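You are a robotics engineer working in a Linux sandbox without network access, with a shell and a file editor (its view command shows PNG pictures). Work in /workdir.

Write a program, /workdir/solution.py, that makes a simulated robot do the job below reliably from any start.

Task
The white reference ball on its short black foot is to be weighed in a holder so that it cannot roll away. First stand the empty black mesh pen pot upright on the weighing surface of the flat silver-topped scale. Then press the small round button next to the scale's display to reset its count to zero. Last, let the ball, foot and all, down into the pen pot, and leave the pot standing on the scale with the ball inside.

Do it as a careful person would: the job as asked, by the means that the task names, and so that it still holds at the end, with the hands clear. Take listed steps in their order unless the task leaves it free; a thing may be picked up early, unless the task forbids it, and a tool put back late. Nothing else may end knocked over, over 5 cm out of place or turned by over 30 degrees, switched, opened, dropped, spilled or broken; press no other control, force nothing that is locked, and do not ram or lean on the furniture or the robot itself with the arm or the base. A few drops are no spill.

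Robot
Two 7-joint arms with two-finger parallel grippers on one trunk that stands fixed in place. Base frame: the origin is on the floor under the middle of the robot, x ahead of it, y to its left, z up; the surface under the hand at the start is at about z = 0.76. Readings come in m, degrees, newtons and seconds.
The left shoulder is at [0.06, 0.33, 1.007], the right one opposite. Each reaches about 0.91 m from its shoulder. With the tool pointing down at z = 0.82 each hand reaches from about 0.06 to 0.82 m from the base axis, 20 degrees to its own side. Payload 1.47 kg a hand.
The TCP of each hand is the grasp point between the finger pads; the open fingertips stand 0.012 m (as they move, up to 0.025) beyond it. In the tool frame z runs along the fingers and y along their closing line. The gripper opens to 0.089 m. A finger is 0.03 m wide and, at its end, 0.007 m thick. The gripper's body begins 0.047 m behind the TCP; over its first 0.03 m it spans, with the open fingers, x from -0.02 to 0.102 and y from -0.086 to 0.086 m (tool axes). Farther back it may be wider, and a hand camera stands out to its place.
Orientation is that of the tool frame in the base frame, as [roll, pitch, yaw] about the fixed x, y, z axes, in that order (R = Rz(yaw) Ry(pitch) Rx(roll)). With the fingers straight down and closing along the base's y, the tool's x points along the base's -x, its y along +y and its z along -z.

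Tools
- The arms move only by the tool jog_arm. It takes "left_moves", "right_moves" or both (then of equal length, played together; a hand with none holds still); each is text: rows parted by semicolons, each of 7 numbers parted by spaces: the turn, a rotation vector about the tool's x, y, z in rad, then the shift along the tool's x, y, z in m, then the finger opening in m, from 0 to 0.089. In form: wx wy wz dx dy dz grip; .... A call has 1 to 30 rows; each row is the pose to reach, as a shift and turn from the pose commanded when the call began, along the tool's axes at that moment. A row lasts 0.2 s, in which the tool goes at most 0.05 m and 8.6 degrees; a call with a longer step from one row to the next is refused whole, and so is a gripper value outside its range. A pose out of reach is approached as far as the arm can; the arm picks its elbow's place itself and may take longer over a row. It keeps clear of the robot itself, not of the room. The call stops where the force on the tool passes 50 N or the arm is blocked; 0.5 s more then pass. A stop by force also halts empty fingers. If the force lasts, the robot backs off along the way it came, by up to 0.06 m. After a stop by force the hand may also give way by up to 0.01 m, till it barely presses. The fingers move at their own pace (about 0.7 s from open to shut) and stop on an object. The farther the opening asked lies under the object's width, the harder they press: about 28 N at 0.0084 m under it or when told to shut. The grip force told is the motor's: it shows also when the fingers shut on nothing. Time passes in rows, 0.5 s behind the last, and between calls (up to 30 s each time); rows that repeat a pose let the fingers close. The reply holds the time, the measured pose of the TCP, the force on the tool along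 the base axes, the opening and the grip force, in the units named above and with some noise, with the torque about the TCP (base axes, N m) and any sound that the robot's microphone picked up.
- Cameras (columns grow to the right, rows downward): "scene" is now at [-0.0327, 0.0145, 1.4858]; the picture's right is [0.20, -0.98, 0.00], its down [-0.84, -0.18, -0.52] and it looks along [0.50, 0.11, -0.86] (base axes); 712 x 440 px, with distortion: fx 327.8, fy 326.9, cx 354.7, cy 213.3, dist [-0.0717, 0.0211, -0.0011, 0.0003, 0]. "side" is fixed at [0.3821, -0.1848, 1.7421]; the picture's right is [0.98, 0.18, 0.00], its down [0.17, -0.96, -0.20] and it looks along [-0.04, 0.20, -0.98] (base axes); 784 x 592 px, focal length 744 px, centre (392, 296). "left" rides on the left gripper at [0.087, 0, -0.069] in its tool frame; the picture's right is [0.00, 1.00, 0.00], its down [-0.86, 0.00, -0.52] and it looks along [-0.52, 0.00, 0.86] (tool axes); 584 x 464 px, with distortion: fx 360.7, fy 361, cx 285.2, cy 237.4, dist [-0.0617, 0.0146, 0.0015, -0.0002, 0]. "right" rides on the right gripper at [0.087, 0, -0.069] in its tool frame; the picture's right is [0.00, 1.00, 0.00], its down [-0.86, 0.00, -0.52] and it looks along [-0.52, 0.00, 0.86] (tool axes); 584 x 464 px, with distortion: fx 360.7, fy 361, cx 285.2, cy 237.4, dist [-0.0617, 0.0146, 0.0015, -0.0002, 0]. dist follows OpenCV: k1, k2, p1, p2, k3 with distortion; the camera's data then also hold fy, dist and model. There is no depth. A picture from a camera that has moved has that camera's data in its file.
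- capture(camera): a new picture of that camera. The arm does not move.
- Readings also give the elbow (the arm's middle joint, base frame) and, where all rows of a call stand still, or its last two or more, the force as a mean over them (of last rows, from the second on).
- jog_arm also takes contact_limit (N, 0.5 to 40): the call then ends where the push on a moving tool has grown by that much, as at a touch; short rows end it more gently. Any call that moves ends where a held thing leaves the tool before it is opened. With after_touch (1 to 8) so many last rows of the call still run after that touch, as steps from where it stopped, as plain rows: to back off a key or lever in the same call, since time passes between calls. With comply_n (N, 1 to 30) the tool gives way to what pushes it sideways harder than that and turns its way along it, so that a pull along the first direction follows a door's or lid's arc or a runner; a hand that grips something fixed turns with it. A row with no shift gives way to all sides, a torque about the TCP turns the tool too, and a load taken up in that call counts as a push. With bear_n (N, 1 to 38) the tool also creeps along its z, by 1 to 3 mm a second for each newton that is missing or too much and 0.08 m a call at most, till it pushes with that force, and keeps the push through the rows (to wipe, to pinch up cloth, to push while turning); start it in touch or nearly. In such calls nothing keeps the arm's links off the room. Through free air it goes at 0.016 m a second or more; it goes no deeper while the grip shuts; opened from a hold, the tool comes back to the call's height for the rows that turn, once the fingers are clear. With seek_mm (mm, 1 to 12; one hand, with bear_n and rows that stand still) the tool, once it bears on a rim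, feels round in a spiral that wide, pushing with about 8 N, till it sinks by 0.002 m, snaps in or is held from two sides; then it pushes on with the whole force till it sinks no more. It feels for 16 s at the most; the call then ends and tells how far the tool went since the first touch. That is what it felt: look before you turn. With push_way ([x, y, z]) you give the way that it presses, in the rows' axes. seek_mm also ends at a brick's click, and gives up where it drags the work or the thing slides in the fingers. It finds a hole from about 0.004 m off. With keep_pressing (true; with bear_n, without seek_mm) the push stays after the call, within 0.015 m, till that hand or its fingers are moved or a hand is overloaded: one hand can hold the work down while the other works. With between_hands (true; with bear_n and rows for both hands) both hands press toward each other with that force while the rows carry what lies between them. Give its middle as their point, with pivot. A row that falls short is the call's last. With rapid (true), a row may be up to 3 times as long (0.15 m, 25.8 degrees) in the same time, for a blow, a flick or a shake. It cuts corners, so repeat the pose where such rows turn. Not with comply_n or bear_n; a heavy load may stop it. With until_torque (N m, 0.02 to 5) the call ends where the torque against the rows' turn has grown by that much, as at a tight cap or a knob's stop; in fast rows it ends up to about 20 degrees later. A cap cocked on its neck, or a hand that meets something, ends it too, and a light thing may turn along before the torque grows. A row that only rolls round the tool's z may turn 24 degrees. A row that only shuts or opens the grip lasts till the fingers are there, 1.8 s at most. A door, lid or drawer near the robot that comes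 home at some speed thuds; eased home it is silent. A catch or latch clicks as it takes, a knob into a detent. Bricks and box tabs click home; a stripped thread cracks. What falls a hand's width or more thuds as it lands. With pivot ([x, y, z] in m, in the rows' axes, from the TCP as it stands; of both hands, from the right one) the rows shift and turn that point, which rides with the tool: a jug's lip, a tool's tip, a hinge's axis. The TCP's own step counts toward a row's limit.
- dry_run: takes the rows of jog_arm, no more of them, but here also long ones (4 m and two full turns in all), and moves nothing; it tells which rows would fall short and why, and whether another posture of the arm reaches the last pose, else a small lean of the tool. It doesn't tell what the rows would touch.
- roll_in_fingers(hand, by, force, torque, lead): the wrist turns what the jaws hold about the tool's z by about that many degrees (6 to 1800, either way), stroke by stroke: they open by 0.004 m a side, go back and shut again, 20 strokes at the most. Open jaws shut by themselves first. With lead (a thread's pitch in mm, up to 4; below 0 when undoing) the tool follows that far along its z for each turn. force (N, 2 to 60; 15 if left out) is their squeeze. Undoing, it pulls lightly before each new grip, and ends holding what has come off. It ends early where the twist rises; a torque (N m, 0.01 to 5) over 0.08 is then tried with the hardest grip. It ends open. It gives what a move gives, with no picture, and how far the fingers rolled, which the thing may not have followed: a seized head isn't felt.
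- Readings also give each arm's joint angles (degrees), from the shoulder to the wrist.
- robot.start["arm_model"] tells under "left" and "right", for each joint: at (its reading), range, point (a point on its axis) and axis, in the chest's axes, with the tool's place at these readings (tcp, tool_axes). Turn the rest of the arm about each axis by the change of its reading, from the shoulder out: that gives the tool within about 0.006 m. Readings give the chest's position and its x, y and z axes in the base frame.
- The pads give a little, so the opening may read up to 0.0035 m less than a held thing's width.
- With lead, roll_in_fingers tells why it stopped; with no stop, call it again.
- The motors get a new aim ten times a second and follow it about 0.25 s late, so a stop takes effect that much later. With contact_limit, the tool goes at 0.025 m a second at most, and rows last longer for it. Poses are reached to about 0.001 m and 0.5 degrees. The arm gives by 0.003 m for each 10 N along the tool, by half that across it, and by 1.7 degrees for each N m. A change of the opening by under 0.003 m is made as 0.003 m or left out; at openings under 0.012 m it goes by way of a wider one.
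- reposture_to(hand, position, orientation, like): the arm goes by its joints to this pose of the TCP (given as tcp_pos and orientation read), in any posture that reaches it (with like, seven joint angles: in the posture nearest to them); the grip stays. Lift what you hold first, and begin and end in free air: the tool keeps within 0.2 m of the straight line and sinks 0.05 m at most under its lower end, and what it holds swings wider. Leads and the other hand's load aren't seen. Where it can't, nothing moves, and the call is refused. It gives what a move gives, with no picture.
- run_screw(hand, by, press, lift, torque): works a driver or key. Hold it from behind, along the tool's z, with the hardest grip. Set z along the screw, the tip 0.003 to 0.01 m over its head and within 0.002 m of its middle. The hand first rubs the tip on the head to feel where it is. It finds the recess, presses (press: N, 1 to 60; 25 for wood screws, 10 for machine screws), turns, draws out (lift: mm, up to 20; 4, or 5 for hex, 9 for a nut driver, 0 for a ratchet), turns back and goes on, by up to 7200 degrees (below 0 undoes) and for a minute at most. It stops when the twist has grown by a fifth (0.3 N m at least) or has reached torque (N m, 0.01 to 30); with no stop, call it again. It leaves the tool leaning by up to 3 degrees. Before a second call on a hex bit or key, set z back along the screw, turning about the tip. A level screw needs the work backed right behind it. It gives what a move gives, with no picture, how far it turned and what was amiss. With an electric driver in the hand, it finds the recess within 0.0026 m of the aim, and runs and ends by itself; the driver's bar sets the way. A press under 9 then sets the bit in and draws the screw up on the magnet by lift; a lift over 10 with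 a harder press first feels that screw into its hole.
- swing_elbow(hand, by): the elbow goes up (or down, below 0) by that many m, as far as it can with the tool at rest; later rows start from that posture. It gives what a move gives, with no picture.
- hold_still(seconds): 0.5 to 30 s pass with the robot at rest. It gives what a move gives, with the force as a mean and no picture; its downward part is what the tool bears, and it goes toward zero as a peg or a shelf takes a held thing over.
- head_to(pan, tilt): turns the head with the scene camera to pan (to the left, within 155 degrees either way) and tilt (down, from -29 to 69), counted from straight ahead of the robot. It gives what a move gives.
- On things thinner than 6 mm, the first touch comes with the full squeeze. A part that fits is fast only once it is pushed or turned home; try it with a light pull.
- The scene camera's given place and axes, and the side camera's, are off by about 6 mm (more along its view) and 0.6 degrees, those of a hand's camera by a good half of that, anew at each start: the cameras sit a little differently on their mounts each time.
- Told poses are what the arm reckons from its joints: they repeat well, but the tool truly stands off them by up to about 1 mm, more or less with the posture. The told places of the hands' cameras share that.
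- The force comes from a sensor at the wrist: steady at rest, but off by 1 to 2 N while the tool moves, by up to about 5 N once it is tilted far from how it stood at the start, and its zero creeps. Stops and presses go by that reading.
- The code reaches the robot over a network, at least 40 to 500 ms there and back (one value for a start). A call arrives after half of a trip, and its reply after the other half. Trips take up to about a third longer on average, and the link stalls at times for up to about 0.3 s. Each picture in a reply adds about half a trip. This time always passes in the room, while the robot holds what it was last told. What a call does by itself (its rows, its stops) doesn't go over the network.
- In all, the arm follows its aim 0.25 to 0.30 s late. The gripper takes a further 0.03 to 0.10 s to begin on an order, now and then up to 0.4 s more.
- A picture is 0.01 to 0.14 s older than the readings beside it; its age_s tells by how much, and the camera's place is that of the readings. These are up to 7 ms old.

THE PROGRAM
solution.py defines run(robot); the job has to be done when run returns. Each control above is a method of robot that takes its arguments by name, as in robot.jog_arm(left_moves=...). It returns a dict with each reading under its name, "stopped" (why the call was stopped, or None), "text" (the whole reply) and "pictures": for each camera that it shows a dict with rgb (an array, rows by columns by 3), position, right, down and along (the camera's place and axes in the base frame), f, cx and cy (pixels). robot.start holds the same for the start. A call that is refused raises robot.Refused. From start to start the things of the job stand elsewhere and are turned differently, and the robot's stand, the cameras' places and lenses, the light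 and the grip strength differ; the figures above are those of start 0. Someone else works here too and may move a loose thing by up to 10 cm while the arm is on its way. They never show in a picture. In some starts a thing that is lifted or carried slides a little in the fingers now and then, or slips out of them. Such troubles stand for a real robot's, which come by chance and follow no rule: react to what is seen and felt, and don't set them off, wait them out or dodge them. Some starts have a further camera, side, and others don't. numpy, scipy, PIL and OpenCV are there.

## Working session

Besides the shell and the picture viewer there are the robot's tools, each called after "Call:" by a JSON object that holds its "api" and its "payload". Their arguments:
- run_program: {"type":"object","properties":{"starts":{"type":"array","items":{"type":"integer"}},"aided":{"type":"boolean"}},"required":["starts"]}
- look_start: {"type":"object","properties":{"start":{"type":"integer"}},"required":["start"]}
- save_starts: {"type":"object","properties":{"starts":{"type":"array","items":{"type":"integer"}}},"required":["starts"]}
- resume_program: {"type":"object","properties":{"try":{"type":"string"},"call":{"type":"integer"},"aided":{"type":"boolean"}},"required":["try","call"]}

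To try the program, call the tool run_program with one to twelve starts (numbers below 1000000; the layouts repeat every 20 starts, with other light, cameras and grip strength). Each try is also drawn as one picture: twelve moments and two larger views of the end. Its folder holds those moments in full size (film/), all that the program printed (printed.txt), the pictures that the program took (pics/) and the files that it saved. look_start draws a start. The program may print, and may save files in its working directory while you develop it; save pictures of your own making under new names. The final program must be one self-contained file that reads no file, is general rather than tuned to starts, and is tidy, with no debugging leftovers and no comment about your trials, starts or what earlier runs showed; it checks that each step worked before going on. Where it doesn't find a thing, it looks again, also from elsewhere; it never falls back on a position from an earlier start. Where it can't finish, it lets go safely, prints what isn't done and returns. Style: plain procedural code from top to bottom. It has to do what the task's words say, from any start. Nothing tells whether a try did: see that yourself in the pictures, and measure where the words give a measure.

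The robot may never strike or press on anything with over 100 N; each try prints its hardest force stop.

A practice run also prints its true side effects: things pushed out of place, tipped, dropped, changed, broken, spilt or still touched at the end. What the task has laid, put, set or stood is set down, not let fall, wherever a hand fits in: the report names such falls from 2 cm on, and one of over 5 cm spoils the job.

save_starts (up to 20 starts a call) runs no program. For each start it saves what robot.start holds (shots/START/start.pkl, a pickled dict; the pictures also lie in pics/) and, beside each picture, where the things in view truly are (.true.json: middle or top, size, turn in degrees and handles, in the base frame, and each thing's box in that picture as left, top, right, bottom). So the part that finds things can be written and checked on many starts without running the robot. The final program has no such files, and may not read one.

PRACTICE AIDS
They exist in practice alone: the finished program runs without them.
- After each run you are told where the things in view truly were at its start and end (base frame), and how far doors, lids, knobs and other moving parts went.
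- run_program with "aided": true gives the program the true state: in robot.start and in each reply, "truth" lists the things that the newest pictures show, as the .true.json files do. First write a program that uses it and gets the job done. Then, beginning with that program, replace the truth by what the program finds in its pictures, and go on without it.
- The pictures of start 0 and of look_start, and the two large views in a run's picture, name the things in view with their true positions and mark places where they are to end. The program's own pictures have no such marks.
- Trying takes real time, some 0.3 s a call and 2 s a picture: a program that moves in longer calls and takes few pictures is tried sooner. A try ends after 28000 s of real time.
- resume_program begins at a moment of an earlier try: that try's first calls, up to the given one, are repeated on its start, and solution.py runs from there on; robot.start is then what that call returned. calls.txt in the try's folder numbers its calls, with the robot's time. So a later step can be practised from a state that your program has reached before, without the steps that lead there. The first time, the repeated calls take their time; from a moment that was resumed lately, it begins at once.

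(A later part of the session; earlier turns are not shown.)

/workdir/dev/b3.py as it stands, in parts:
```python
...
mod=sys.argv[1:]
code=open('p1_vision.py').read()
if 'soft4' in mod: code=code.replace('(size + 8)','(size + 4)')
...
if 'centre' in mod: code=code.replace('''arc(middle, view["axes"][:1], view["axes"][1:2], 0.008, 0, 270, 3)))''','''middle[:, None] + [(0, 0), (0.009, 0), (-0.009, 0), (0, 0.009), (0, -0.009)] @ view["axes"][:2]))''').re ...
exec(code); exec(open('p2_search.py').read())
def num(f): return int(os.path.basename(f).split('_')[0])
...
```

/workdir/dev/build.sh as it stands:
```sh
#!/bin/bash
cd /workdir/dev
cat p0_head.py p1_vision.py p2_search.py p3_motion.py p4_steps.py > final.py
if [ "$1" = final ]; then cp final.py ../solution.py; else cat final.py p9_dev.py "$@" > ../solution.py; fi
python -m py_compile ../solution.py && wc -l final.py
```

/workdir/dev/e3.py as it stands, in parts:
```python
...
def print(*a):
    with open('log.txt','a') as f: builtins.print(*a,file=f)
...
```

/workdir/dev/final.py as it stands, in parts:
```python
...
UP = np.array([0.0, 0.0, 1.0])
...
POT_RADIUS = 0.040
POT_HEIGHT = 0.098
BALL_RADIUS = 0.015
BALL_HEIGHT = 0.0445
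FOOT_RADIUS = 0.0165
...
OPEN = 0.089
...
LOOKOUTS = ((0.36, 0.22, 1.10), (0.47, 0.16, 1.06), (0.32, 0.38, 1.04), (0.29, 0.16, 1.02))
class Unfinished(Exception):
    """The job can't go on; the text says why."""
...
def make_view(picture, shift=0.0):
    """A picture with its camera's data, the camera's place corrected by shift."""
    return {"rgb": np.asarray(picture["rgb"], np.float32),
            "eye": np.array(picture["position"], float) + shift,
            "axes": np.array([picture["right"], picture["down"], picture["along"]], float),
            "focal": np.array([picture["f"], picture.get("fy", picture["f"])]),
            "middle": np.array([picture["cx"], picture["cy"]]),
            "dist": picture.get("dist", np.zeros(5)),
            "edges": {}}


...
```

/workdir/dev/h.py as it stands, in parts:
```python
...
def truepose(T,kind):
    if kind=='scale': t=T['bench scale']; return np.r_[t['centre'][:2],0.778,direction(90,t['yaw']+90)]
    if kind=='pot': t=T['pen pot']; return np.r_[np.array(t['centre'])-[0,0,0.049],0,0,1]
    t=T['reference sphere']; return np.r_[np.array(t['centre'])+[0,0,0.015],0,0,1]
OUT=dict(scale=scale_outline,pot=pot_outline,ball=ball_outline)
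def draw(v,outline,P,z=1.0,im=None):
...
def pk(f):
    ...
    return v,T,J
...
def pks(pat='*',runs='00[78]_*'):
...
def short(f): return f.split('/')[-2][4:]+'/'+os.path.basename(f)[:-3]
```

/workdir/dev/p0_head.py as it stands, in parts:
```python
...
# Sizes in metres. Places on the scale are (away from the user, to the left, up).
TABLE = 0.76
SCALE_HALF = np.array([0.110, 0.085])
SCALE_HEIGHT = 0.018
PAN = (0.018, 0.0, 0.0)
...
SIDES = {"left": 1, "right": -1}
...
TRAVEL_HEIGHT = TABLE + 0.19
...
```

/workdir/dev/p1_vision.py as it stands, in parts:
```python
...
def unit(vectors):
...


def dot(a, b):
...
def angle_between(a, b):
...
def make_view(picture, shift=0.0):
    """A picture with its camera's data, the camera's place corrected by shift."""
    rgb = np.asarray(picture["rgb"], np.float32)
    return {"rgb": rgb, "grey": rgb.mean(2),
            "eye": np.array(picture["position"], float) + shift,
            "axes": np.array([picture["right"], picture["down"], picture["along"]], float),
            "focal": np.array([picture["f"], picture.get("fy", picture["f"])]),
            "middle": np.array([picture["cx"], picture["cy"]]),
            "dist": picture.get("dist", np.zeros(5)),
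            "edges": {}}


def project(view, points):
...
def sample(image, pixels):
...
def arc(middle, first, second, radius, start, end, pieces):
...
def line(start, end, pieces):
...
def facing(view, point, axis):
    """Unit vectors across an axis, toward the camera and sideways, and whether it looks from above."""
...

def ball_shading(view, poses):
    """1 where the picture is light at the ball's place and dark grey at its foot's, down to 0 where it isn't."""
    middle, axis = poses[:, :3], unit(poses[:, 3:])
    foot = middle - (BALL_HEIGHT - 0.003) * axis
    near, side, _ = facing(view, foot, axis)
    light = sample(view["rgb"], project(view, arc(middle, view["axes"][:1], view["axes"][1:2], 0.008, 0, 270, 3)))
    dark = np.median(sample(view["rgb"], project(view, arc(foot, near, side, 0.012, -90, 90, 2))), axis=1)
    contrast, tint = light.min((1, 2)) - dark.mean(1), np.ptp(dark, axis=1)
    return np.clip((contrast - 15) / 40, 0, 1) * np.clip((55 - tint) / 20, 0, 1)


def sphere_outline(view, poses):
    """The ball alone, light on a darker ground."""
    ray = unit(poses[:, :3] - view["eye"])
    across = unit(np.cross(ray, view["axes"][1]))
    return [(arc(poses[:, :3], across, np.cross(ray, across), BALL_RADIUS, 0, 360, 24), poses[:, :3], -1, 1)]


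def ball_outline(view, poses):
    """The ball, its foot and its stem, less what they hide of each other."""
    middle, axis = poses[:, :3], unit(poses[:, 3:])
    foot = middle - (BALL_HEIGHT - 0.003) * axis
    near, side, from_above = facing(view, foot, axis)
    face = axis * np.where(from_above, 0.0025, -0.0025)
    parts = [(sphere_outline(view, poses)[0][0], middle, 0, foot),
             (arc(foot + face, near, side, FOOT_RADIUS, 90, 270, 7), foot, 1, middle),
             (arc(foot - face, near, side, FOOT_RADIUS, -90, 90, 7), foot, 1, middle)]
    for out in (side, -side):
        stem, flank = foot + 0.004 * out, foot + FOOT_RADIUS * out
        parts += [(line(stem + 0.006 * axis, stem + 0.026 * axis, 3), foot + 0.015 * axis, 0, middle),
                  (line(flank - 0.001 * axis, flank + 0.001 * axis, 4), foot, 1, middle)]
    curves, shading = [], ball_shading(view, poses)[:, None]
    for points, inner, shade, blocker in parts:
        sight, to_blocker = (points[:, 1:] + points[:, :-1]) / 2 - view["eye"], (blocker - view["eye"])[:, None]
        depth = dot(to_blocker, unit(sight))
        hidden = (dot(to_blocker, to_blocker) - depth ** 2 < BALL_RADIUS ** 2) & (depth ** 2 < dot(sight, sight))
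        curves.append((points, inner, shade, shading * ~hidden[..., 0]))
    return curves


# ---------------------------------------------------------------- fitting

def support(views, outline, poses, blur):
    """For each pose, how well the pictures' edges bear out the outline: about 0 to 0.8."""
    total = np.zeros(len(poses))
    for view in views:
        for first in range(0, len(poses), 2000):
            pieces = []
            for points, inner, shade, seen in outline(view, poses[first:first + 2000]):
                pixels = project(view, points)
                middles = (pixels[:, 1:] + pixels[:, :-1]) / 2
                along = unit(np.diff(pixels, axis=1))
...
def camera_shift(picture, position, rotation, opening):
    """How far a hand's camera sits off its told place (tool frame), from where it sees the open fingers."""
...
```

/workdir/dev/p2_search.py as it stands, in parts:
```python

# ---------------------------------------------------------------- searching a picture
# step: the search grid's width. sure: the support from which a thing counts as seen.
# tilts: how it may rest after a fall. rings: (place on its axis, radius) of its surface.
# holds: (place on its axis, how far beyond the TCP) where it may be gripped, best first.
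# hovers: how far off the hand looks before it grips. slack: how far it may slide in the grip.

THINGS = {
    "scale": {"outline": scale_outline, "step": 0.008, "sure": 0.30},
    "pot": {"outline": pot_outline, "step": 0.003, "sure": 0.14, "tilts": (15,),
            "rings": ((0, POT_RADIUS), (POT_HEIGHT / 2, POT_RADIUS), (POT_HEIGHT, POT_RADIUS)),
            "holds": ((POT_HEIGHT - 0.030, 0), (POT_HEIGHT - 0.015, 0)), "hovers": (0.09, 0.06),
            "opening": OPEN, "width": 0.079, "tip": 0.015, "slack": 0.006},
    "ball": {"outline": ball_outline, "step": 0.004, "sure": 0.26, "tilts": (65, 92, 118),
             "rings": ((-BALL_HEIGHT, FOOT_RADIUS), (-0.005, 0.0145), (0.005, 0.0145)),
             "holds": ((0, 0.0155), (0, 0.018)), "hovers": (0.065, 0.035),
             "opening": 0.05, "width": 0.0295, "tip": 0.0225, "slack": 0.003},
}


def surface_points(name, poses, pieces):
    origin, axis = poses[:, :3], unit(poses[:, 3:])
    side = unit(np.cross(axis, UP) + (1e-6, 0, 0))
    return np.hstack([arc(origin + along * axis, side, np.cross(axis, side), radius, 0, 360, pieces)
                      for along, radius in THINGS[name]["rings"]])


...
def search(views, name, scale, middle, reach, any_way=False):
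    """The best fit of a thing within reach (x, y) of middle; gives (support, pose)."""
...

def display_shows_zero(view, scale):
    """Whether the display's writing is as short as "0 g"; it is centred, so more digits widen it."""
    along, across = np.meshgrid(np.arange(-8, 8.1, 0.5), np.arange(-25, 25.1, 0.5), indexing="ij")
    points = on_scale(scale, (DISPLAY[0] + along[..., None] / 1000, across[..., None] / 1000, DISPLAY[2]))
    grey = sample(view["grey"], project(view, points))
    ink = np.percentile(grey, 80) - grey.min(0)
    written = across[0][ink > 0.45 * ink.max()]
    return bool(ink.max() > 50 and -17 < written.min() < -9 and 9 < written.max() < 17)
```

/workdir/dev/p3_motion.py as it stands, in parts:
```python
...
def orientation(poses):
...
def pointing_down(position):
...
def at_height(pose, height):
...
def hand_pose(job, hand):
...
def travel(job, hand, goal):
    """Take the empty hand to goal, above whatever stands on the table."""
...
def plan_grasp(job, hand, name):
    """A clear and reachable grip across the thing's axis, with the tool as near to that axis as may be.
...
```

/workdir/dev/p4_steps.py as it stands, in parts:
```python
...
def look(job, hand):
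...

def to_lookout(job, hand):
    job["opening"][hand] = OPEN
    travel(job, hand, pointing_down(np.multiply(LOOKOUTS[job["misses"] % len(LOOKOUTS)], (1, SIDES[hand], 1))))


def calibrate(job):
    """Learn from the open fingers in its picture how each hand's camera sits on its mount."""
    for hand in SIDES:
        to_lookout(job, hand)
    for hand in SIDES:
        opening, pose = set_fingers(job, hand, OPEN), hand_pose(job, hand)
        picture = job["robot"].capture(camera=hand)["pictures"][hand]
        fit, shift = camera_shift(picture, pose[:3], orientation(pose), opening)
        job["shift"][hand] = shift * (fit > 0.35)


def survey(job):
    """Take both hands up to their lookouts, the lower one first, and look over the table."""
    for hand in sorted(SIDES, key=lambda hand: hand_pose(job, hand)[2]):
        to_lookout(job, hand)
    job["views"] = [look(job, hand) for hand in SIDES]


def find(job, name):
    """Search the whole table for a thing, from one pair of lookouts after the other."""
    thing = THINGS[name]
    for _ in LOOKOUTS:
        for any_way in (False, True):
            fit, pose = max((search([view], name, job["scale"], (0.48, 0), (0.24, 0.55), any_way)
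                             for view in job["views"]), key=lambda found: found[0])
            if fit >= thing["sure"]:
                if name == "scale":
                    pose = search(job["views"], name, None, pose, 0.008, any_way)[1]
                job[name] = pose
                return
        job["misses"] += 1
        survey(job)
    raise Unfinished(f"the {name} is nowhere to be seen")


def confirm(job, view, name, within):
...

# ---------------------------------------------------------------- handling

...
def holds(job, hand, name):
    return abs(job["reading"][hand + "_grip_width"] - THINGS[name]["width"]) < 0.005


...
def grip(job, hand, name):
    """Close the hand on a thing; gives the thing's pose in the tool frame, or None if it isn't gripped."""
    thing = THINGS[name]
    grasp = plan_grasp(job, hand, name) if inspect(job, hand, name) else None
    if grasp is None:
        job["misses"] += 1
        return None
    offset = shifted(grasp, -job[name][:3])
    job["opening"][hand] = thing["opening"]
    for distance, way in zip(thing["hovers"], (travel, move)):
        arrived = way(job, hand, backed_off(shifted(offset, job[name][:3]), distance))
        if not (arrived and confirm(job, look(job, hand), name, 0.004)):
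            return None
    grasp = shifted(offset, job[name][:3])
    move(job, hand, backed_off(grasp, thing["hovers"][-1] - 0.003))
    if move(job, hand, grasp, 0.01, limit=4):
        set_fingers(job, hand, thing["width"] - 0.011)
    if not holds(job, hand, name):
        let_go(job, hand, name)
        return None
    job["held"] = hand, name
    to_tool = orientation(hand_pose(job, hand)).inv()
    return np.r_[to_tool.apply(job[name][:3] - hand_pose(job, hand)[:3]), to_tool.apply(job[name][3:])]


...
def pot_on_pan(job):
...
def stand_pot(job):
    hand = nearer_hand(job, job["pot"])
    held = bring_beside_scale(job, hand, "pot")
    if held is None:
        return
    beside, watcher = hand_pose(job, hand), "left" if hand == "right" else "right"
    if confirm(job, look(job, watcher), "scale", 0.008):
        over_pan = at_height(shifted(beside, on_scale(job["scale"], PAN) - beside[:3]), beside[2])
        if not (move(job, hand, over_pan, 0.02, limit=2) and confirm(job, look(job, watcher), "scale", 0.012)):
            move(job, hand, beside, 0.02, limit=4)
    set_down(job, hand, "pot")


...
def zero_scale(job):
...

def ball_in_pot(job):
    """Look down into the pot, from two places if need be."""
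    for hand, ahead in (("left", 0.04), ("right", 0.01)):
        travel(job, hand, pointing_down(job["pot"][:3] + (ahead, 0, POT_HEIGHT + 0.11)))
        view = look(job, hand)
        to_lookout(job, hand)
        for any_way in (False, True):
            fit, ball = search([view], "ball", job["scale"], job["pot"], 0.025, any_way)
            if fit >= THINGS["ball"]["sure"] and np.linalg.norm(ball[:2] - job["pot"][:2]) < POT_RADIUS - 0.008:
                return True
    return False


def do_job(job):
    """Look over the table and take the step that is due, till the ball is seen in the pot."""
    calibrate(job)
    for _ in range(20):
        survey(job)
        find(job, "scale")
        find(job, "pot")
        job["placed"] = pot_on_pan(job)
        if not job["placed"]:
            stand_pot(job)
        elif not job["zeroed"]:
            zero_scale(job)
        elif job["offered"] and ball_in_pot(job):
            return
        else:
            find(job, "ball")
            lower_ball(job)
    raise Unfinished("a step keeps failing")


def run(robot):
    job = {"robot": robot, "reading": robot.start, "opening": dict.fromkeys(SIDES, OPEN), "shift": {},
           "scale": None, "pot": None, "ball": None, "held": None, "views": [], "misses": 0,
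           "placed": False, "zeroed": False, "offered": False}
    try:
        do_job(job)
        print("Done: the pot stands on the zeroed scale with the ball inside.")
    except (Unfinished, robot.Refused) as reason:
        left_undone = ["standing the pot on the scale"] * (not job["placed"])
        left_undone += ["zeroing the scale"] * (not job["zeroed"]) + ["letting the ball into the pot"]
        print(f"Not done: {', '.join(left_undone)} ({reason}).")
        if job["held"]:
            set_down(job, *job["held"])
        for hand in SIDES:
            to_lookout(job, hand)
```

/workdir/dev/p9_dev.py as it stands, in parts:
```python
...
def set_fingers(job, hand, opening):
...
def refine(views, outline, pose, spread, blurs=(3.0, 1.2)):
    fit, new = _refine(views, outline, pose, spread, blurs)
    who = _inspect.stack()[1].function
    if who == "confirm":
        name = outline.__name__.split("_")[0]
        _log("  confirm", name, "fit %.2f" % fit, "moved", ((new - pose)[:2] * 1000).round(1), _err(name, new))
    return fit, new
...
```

```bash
cd /workdir/dev && python - <<'E'
s=open('p1_vision.py').read()
a=s.index('def ball_shading'); b=s.index('# ---------------------------------------------------------------- fitting')
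s=s[:a]+'''def sphere_outline(view, poses):
    """The ball alone, light on a darker ground."""
    ray = unit(poses[:, :3] - view["eye"])
    across = unit(np.cross(ray, view["axes"][1]))
    return [(arc(poses[:, :3], across, np.cross(ray, across), BALL_RADIUS, 0, 360, 24), poses[:, :3], -1, 1)]


def ball_outline(view, poses):
    """The ball, its foot and its stem, less what they hide of each other."""
    middle, axis = poses[:, :3], unit(poses[:, 3:])
    foot = middle - (BALL_HEIGHT - 0.003) * axis
    near, side, from_above = facing(view, foot, axis)
    face = axis * np.where(from_above, 0.0025, -0.0025)
    parts = [(sphere_outline(view, poses)[0][0], middle, 0, foot),
             (arc(foot + face, near, side, FOOT_RADIUS, 90, 270, 7), foot, 1, middle),
             (arc(foot - face, near, side, FOOT_RADIUS, -90, 90, 7), foot, 1, middle)]
    for out in (side, -side):
        stem, flank = foot + 0.004 * out, foot + FOOT_RADIUS * out
        parts += [(line(stem + 0.006 * axis, stem + 0.026 * axis, 3), foot + 0.015 * axis, 0, middle),
                  (line(flank - 0.001 * axis, flank + 0.001 * axis, 4), foot, 1, middle)]
    curves = []
    for points, inner, shade, blocker in parts:
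        sight, to_blocker = (points[:, 1:] + points[:, :-1]) / 2 - view["eye"], (blocker - view["eye"])[:, None]
        depth = dot(to_blocker, unit(sight))
        hidden = (dot(to_blocker, to_blocker) - depth ** 2 < BALL_RADIUS ** 2) & (depth ** 2 < dot(sight, sight))
        curves.append((points, inner, shade, ~hidden[..., 0]))
    return curves


def ball_shading(view, poses):
    """1 where the picture is light at the ball's place and dark grey at its foot's, down to 0 where it isn't."""
    middle, axis = poses[:, :3], unit(poses[:, 3:])
    foot = middle - (BALL_HEIGHT - 0.003) * axis
    near, side, _ = facing(view, foot, axis)
    light = sample(view["rgb"], project(view, arc(middle, view["axes"][:1], view["axes"][1:2], 0.008, 0, 270, 3)))
    dark = np.median(sample(view["rgb"], project(view, arc(foot, near, side, 0.012, -90, 90, 2))), axis=1)
    contrast, tint = light.min((1, 2)) - dark.mean(1), np.ptp(dark, axis=1)
    return np.clip((contrast - 15) / 40, 0, 1) * np.clip((55 - tint) / 20, 0, 1)


def lit_ball_outline(view, poses):
    """The ball's outline out in the light, where it counts only if the shades are right too."""
    shading = ball_shading(view, poses)[:, None]
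    return [(points, inner, shade, shading * seen) for points, inner, shade, seen in ball_outline(view, poses)]


'''+s[b:]
s=s.replace('''    return {"rgb": rgb, "grey": rgb.mean(2),
            "eye"''','''    return {"rgb": rgb,
            "eye"''').replace('''    rgb = np.asarray(picture["rgb"], np.float32)
    return {"rgb": rgb,''','''    return {"rgb": np.asarray(picture["rgb"], np.float32),''')
open('p1_vision.py','w').write(s)

s=open('p2_search.py').read()
a=s.index('# ---------------------------------------------------------------- searching'); b=s.index('def surface_points')
s=s[:a]+'''# ---------------------------------------------------------------- searching a picture
# outline, in_hand: how the thing shows on the table and between the fingers.
# step: the search grid's width. faint, plain: the support from which it counts as seen, and as seen well.
# tilts: how it may rest after a fall. rings: (place on its axis, radius) of its surface.
# holds: (place on its axis, how far beyond the TCP) where it may be gripped, best first.
# hovers: how far off the hand looks before it grips. tip: how far the fingers then reach past the TCP.
# opening, squeeze: the fingers' opening before the grip and for it. slack: how far it may slide in the grip.

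THINGS = {
    "scale": {"outline": scale_outline, "step": 0.008, "faint": 0.30, "plain": 0.38},
    "pot": {"outline": pot_outline, "in_hand": pot_outline, "step": 0.003, "faint": 0.13, "plain": 0.18,
            "tilts": (15,), "rings": ((0, POT_RADIUS), (POT_HEIGHT / 2, POT_RADIUS), (POT_HEIGHT, POT_RADIUS)),
            "holds": ((POT_HEIGHT - 0.030, 0), (POT_HEIGHT - 0.015, 0)), "hovers": (0.09, 0.06), "tip": 0.015,
            "opening": OPEN, "squeeze": 0.068, "width": 0.079, "slack": 0.006},
    "ball": {"outline": lit_ball_outline, "in_hand": ball_outline, "step": 0.004, "faint": 0.22, "plain": 0.36,
             "tilts": (65, 92, 118), "rings": ((-BALL_HEIGHT, FOOT_RADIUS), (-0.005, 0.0145), (0.005, 0.0145)),
             "holds": ((0, 0.0155), (0, 0.018)), "hovers": (0.065, 0.035), "tip": 0.0225,
             "opening": 0.05, "squeeze": 0.025, "width": 0.0295, "slack": 0.003},
}


'''+s[b:]
s=s.replace('''grey = sample(view["grey"], project(view, points))''','''grey = sample(view["rgb"], project(view, points)).mean(2)''')
s=s.replace('''def display_shows_zero''','''def pot_shows_ball(view, pot):
    """Whether a picture from above shows the ball, standing or lying, anywhere on the pot's floor."""
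    across = np.arange(-0.03, 0.03, 0.0015)
    places = np.stack(np.meshgrid(across, across, (BALL_RADIUS + 0.002, BALL_HEIGHT + 0.002)), -1).reshape(-1, 3)
    places = places[np.linalg.norm(places[:, :2], axis=1) < 0.03]
    return support([view], sphere_outline, pot[:3] + places, 2.0).max() > 0.5


def display_shows_zero''')
open('p2_search.py','w').write(s)

s=open('p4_steps.py').read()
s=s.replace('''    thing = THINGS[name]
    for _ in LOOKOUTS:
        for any_way in (False, True):
            fit, pose = max((search([view], name, job["scale"], (0.48, 0), (0.24, 0.55), any_way)
                             for view in job["views"]), key=lambda found: found[0])
            if fit >= thing["sure"]:
                if name == "scale":
                    pose = search(job["views"], name, None, pose, 0.008, any_way)[1]
                job[name] = pose
                return
        job["misses"] += 1
        survey(job)
    raise Unfinished(f"the {name} is nowhere to be seen")
''','''    thing = THINGS[name]
    for lookout in np.roll(range(len(LOOKOUTS)), -job["misses"][name]):
        if lookout != job["lookout"]:
            survey(job, lookout)
        fits = []
        for any_way in (False, True):
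            fits += [search([view], name, job["scale"], *TABLE_AREA, any_way) for view in job["views"]]
            fit, job[name] = max(fits, key=lambda found: found[0])
            if fit >= thing["plain"]:
                return
        if fit >= thing["faint"]:
            return
    raise Unfinished(f"the {name} is nowhere to be seen")
''')
open('p4_steps.py','w').write(s)
E
```

```text
(no output)
```

```bash
cd /workdir/dev && sed -i 's/OUT=dict(scale=scale_outline,pot=pot_outline,ball=ball_outline)/OUT=dict(scale=scale_outline,pot=pot_outline,ball=lit_ball_outline)/' h.py && cat > t.py <<'E'
exec(open('h.py').read())
import multiprocessing as mp
def job(a):
    name,f,g=a
    v,T,J=pk(f); w,T2,_=pk(g); S=truepose(T,'scale'); P=truepose(T2,name); out=[]
    if np.linalg.norm(P-truepose(T,name))>0.002: return None
    tilt=T[{'ball':'reference sphere','pot':'pen pot'}[name]]['tilt']
    tr=[search([v,w],name,S,P,0.045,aw) for aw in(False,True)]
    for d in((0.1,0),(-0.1,0),(0,0.1),(0,-0.1)):
        out.append([search([v,w],name,S,P[:2]+np.array(d)*(1.3 if name=='pot' else 1.05),0.045,aw)[0] for aw in(False,True)])
    return name,short(f),tilt,[round(t[0],2) for t in tr],[round(angle_between(t[1][3:],UP)) if t[1] is not None else None for t in tr],np.max(out,0).round(2)
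A=[]
for name,h in(('ball','left'),('pot','right')):
    fs=pks('inspect_'+h,'008_*'); A+=[(name,f,g) for f,g in zip(fs[::2],fs[1::2])]
with mp.Pool(2) as p:
    for r in p.map(job,A):
        if r: print(r[0],r[1],r[2],*map(float,r[3]),r[4],'false',r[5])
E
time python t.py
```

```text
ball start13/17_inspect_left 0 0.43 0.26 [0, 101] false [0.02 0.07]
ball start13/24_inspect_left 0 0.42 0.25 [0, 101] false [0.02 0.07]
ball start14/17_inspect_left 0 0.29 0.22 [0, 103] false [0.05 0.1 ]
ball start14/26_inspect_left 0 0.0 0.0 [None, None] false [0.   0.09]
ball start14/31_inspect_left 0 0.14 0.14 [0, 90] false [0.07 0.14]
ball start14/36_inspect_left 0 0.0 0.0 [None, None] false [0.01 0.1 ]
ball start15/17_inspect_left 0 0.41 0.25 [0, 102] false [0.06 0.2 ]
ball start16/17_inspect_left 0 0.4 0.25 [0, 101] false [0.07 0.15]
ball start16/26_inspect_left 0 0.39 0.15 [0, 102] false [0.06 0.28]
ball start17/17_inspect_left 0 0.4 0.25 [0, 100] false [0.   0.21]
ball start18/17_inspect_left 0 0.4 0.25 [0, 102] false [0.06 0.1 ]
ball start19/22_inspect_left 0 0.43 0.29 [0, 100] false [0.07 0.22]
ball start21/25_inspect_left 0 0.36 0.23 [0, 99] false [0.04 0.21]
ball start21/32_inspect_left 91 0.22 0.43 [0, 91] false [0.04 0.23]
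ball start21/40_inspect_left 91 0.04 0.15 [0, 124] false [0.03 0.09]
ball start21/44_inspect_left 91 0.18 0.42 [0, 92] false [0.06 0.24]
ball start21/48_inspect_left 91 0.19 0.46 [0, 93] false [0.06 0.24]
ball start21/56_inspect_left 91 0.06 0.26 [0, 51] false [0.02 0.11]
ball start21/60_inspect_left 91 0.16 0.46 [0, 94] false [0.06 0.24]
ball start21/64_inspect_left 91 0.13 0.49 [0, 95] false [0.03 0.23]
ball start21/72_inspect_left 91 0.05 0.28 [0, 66] false [0.01 0.1 ]
ball start21/76_inspect_left 91 0.1 0.5 [0, 95] false [0.03 0.23]
ball start21/80_inspect_left 91 0.21 0.41 [0, 91] false [0.04 0.23]
ball start21/88_inspect_left 91 0.04 0.15 [0, 82] false [0.05 0.09]
ball start21/92_inspect_left 91 0.19 0.43 [0, 92] false [0.06 0.24]
ball start22/17_inspect_left 0 0.42 0.24 [0, 100] false [0.   0.23]
ball start22/22_inspect_left 0 0.4 0.24 [0, 67] false [0.   0.24]
ball start23/17_inspect_left 0 0.43 0.24 [0, 100] false [0.05 0.23]
ball start24/25_inspect_left 0 0.41 0.26 [0, 98] false [0.03 0.12]
ball start8/17_inspect_left 0 0.42 0.24 [0, 102] false [0.08 0.16]
ball start8/34_inspect_left 92 0.13 0.52 [0, 95] false [0.04 0.25]
ball start8/38_inspect_left 92 0.0 0.0 [None, None] false [0.   0.08]
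ball start8/48_inspect_left 92 0.11 0.53 [0, 96] false [0.03 0.25]
ball start8/52_inspect_left 92 0.0 0.0 [None, None] false [0.   0.07]
ball start8/62_inspect_left 92 0.11 0.54 [0, 83] false [0.02 0.24]
ball start8/66_inspect_left 92 0.0 0.05 [None, 96] false [0.   0.09]
ball start8/76_inspect_left 92 0.14 0.52 [0, 95] false [0.02 0.25]
ball start8/81_inspect_left 92 0.13 0.52 [0, 94] false [0.02 0.26]
ball start8/85_inspect_left 92 0.0 0.0 [None, None] false [0.   0.08]
ball start8/95_inspect_left 92 0.12 0.53 [0, 96] false [0.02 0.25]
ball start8/99_inspect_left 92 0.0 0.0 [None, None] false [0.   0.07]
pot start13/03_inspect_right 0 0.47 -0.04 [0, 21] false [-0.  0.]
pot start14/03_inspect_right 0 0.58 0.0 [0, None] false [0.   0.02]
pot start15/03_inspect_right 0 0.52 0.0 [0, None] false [-0.  0.]
pot start16/03_inspect_right 0 0.53 0.0 [0, None] false [-0.01  0.01]
pot start16/30_inspect_right 0 0.18 0.01 [0, 48] false [0.   0.03]
pot start17/03_inspect_right 0 0.53 -0.03 [0, 19] false [-0.02  0.03]
pot start18/03_inspect_right 0 0.55 0.0 [0, None] false [0.   0.02]
pot start19/03_inspect_right 0 0.51 0.0 [0, None] false [-0.01  0.  ]
pot start19/08_inspect_right 0 0.5 0.0 [0, None] false [0.01 0.  ]
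pot start21/03_inspect_right 0 0.54 0.0 [0, None] false [-0.01  0.  ]
pot start21/11_inspect_right 0 0.54 0.01 [0, 18] false [-0.01  0.03]
pot start21/36_inspect_right 0 0.09 0.02 [0, 29] false [0.   0.03]
pot start21/52_inspect_right 0 0.06 0.03 [0, 20] false [0.   0.02]
pot start21/68_inspect_right 0 0.17 0.03 [0, 22] false [0.   0.02]
pot start21/84_inspect_right 0 0.1 0.03 [0, 10] false [0.   0.02]
pot start22/03_inspect_right 0 0.52 0.0 [0, None] false [-0.01  0.03]
pot start23/03_inspect_right 0 0.49 0.0 [0, None] false [-0.  0.]
pot start24/03_inspect_right 0 0.51 0.0 [0, None] false [0.01 0.  ]
pot start24/11_inspect_right 0 0.53 0.56 [0, 1] false [-0.01  0.01]
pot start8/03_inspect_right 0 0.5 0.0 [0, None] false [0.01 0.  ]
pot start8/24_inspect_right 0 0.0 0.0 [None, None] false [0.02 0.  ]
pot start8/28_inspect_right 0 0.11 0.03 [0, 6] false [0.03 0.02]
pot start8/42_inspect_right 0 0.05 0.03 [0, 27] false [0.   0.02]
pot start8/56_inspect_right 0 0.15 0.03 [0, 21] false [0.02 0.03]
pot start8/70_inspect_right 0 0.12 0.03 [0, 9] false [0.01 0.03]
pot start8/89_inspect_right 0 0.06 0.03 [0, 29] false [0.01 0.02]
real	6m24.203s
user	12m7.391s
sys	0m2.333s
```

```bash
cd /workdir/dev && python - <<'E'
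s=open('p2_search.py').read()
s=s.replace("# step: the search grid's width. faint, plain: the support from which it counts as seen, and as seen well.","# step: the search grid's width. faint, plain: the support that it needs where it is expected, and elsewhere.")
s=s.replace('"faint": 0.30, "plain": 0.38','"faint": 0.30, "plain": 0.36').replace('"faint": 0.13, "plain": 0.18','"faint": 0.12, "plain": 0.15').replace('"faint": 0.22, "plain": 0.36','"faint": 0.20, "plain": 0.30')
open('p2_search.py','w').write(s)
s=open('p0_head.py').read()
s=s.replace("TABLE = 0.76\n","TABLE = 0.76\nWORK_MIDDLE, WORK_REACH = (0.48, 0.0), (0.24, 0.55)\n")
open('p0_head.py','w').write(s)
s=open('p4_steps.py').read()
a=s.index('def to_lookout'); b=s.index('# ---------------------------------------------------------------- handling')
s=s[:a]+'''def to_lookout(job, hand):
    job["opening"][hand] = OPEN
    travel(job, hand, pointing_down(np.multiply(LOOKOUTS[job["lookout"]], (1, SIDES[hand], 1))))


def calibrate(job):
    """Learn from the open fingers in its picture how each hand's camera sits on its mount."""
    for hand in SIDES:
        to_lookout(job, hand)
    for hand in SIDES:
        opening, pose = set_fingers(job, hand, OPEN), hand_pose(job, hand)
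        picture = job["robot"].capture(camera=hand)["pictures"][hand]
        fit, shift = camera_shift(picture, pose[:3], orientation(pose), opening)
        job["shift"][hand] = shift * (fit > 0.35)


def survey(job, lookout):
    """Take both hands up to a pair of lookouts, the lower hand first, and look over the table."""
    job["lookout"] = lookout
    for hand in sorted(SIDES, key=lambda hand: hand_pose(job, hand)[2]):
        to_lookout(job, hand)
    job["views"] = [look(job, hand) for hand in SIDES]


def find(job, name):
    """Search the whole table for a thing, from one pair of lookouts after the other."""
    for lookout in np.roll(range(len(LOOKOUTS)), -job["misses"][name]):
        if lookout != job["lookout"]:
            survey(job, lookout)
        for any_way in (False, True):
            fit, pose = max((search([view], name, job["scale"], WORK_MIDDLE, WORK_REACH, any_way)
                             for view in job["views"]), key=lambda found: found[0])
            if fit >= THINGS[name]["plain"]:
                job[name] = search(job["views"], name, None, pose, 0.008, any_way)[1] if name == "scale" else pose
                return
    raise Unfinished(f"the {name} is nowhere to be seen")


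def confirm(job, view, name, within):
    """Whether a thing is seen within so far of where it was last; if so, its place is brought up to date."""
    spread = (0.004, 0.004, 0, 0, 0, 0)
    fit, pose = refine([view], THINGS[name]["outline"], job[name], spread, (5.0, 1.2))
    if fit < THINGS[name]["faint"] or np.linalg.norm(pose[:3] - job[name][:3]) > within:
        return False
    job[name] = pose
    return True


def stands_upright(pose):
    return angle_between(pose[3:], UP) < 4


def inspect(job, hand, name):
    """Look at a thing from two sides to learn how it stands or lies; True if both pictures show it."""
    thing, views = THINGS[name], []
    for side in (0.045, -0.045):
        offset = (0.04 * (job["misses"][name] % 3 - 1), side * SIDES[hand], 0)
        travel(job, hand, at_height(pointing_down(job[name][:3] + offset), TRAVEL_HEIGHT + 0.01))
        views.append(look(job, hand))
    fit, pose = search(views, name, job["scale"], job[name], 0.05)
    if fit < 0.4:
        fallen_fit, fallen = search(views, name, job["scale"], job[name], 0.045, any_way=True)
        if fallen_fit > max(fit + 0.05, thing["plain"]) and angle_between(fallen[3:], UP) > min(thing["tilts"]) / 2.5:
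            fit, pose = fallen_fit, fallen
    if fit < thing["faint"] or min(support([view], thing["outline"], pose[None], 1.2)[0] for view in views) < fit / 2:
        return False
    job[name] = pose
    return True


def depth_in_hand(job, hand, name, held):
    """How much farther along the fingers than held (its pose in the tool frame) a thing is seen to be."""
    pose, depths = hand_pose(job, hand), np.arange(-0.008, 0.04, 0.0005)
    rotation = orientation(pose)
    poses = np.c_[pose[:3] + rotation.apply(held[:3] + depths[:, None] * UP),
                  np.tile(rotation.apply(held[3:]), (len(depths), 1))]
    return depths[support([look(job, hand)], THINGS[name]["in_hand"], poses, 2.0).argmax()]


'''+s[b:]
s=s.replace('''    return abs(job["reading"][hand + "_grip_width"] - THINGS[name]["width"]) < 0.005''','''    return THINGS[name]["squeeze"] + 0.002 < job["reading"][hand + "_grip_width"] < THINGS[name]["width"] + 0.004''')
s=s.replace('''    grasp = plan_grasp(job, hand, name) if inspect(job, hand, name) else None
    if grasp is None:
        job["misses"] += 1
        return None
''','''    wanted = inspect(job, hand, name) and not (name == "pot" and pot_on_pan(job))
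    grasp = plan_grasp(job, hand, name) if wanted else None
    if grasp is None:
        job["misses"][name] += 1
        return None
    job["misses"][name] = 0
''')
s=s.replace('''set_fingers(job, hand, thing["width"] - 0.011)''','''set_fingers(job, hand, thing["squeeze"])''')
s=s.replace('''    beside, watcher = hand_pose''','''    job["zeroed"] = False
    beside, watcher = hand_pose''')
a=s.index('def ball_in_pot'); b=s.index('def do_job')
s=s[:a]+'''def ball_in_pot(job):
    """Look down into the pot, from two places if need be."""
    for hand, ahead in (("left", 0.04), ("right", 0.01)):
        travel(job, hand, pointing_down(job["pot"][:3] + (ahead, 0, POT_HEIGHT + 0.11)))
        view = look(job, hand)
        to_lookout(job, hand)
        if pot_shows_ball(view, job["pot"]):
            return True
    return False


'''+s[b:]
s=s.replace('''        survey(job)
        find(job, "scale")''','''        survey(job, 0)
        find(job, "scale")''')
s=s.replace('''        elif not job["zeroed"]:
            zero_scale(job)
        elif job["offered"] and ball_in_pot(job):
            return
''','''        elif job["offered"] and ball_in_pot(job):
            return
        elif not job["zeroed"]:
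            zero_scale(job)
''')
s=s.replace('''"views": [], "misses": 0,
           "placed"''','''"views": [], "lookout": 0,
           "misses": dict.fromkeys(THINGS, 0), "placed"''')
open('p4_steps.py','w').write(s)
E
grep -n '"sure"' p*.py; sed -i 's/name = outline.__name__.split("_")\[0\]/name = outline.__name__.split("_")[-2]/' p9_dev.py; ./build.sh
```

```text
827 final.py
```

Call:
{"api": "run_program", "payload": {"starts": [8,21], "aided": true}}

```text
start 8: the program ran to its end; ended at 121 s after 81 calls; force stops 0; side effects: none; picture: runs/009_start8/film.png
truly, at the start (base frame, m): pen pot middle [0.342, -0.381, 0.809], turned -133.0 degrees; bench scale pan top [0.488, -0.05, 0.778], turned -90.0 degrees; bench scale tare button middle [0.384, -0.105, 0.779], slid to -0.0 (shut 0.0, open 0.002); reference sphere middle [0.383, 0.102, 0.789], turned -61.0 degrees; bench scale middle [0.47, -0.05, 0.769], turned -90.0 degrees; nylon gear middle [0.65, -0.38, 0.773], turned -90.0 degrees; cast bracket middle [0.65, -0.175, 0.785], turned -70.0 degrees
truly, at the end (base frame, m): pen pot middle [0.491, -0.046, 0.827], turned -135.0 degrees; bench scale pan top [0.488, -0.05, 0.778], turned -90.0 degrees; bench scale tare button middle [0.384, -0.105, 0.779], slid to -0.0 (shut 0.0, open 0.002); reference sphere middle [0.497, -0.051, 0.811], turned -31.0 degrees; bench scale middle [0.47, -0.05, 0.769], turned -90.0 degrees; cast bracket middle [0.65, -0.175, 0.785], turned -70.0 degrees; broken bronze impeller middle [0.645, -0.28, 0.774], turned -90.0 degrees
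truly, parts that move: bench scale tare button slides from 0 (shut) to 2 (open) mm: -0 at the start, -0 to 1.6 on the way, -0 at the end; scan button slides from 0 (shut) to 3 (open) mm: -0 at the start, -0 to -0 on the way, -0 at the end
Done: the pot stands on the zeroed scale with the ball inside.

start 21: the program ran to its end; ended at 139 s after 95 calls; force stops 0; side effects: none; picture: runs/009_start21/film.png
truly, at the start (base frame, m): pen pot middle [0.493, -0.311, 0.809], turned 174.0 degrees; bench scale pan top [0.488, -0.05, 0.778], turned -90.0 degrees; bench scale tare button middle [0.384, -0.105, 0.779], slid to -0.0 (shut 0.0, open 0.002); reference sphere middle [0.462, 0.14, 0.789], turned -124.0 degrees; bench scale middle [0.47, -0.05, 0.769], turned -90.0 degrees; broken bronze impeller middle [0.645, -0.28, 0.774], turned -90.0 degrees; cast bracket middle [0.65, -0.175, 0.785], turned -70.0 degrees; nylon gear middle [0.65, -0.38, 0.773], turned -90.0 degrees
truly, at the end (base frame, m): pen pot middle [0.482, -0.049, 0.827], turned 174.0 degrees; bench scale pan top [0.488, -0.05, 0.778], turned -90.0 degrees; bench scale tare button middle [0.384, -0.105, 0.779], slid to -0.0 (shut 0.0, open 0.002); reference sphere middle [0.485, -0.054, 0.811], turned -105.0 degrees; bench scale middle [0.47, -0.05, 0.769], turned -90.0 degrees; cast bracket middle [0.65, -0.175, 0.785], turned -70.0 degrees; broken bronze impeller middle [0.645, -0.28, 0.774], turned -90.0 degrees
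truly, parts that move: bench scale tare button slides from 0 (shut) to 2 (open) mm: -0 at the start, -0 to 1.6 on the way, -0 at the end; scan button slides from 0 (shut) to 3 (open) mm: -0 at the start, -0 to -0 on the way, -0 at the end
Done: the pot stands on the zeroed scale with the ball inside.
```

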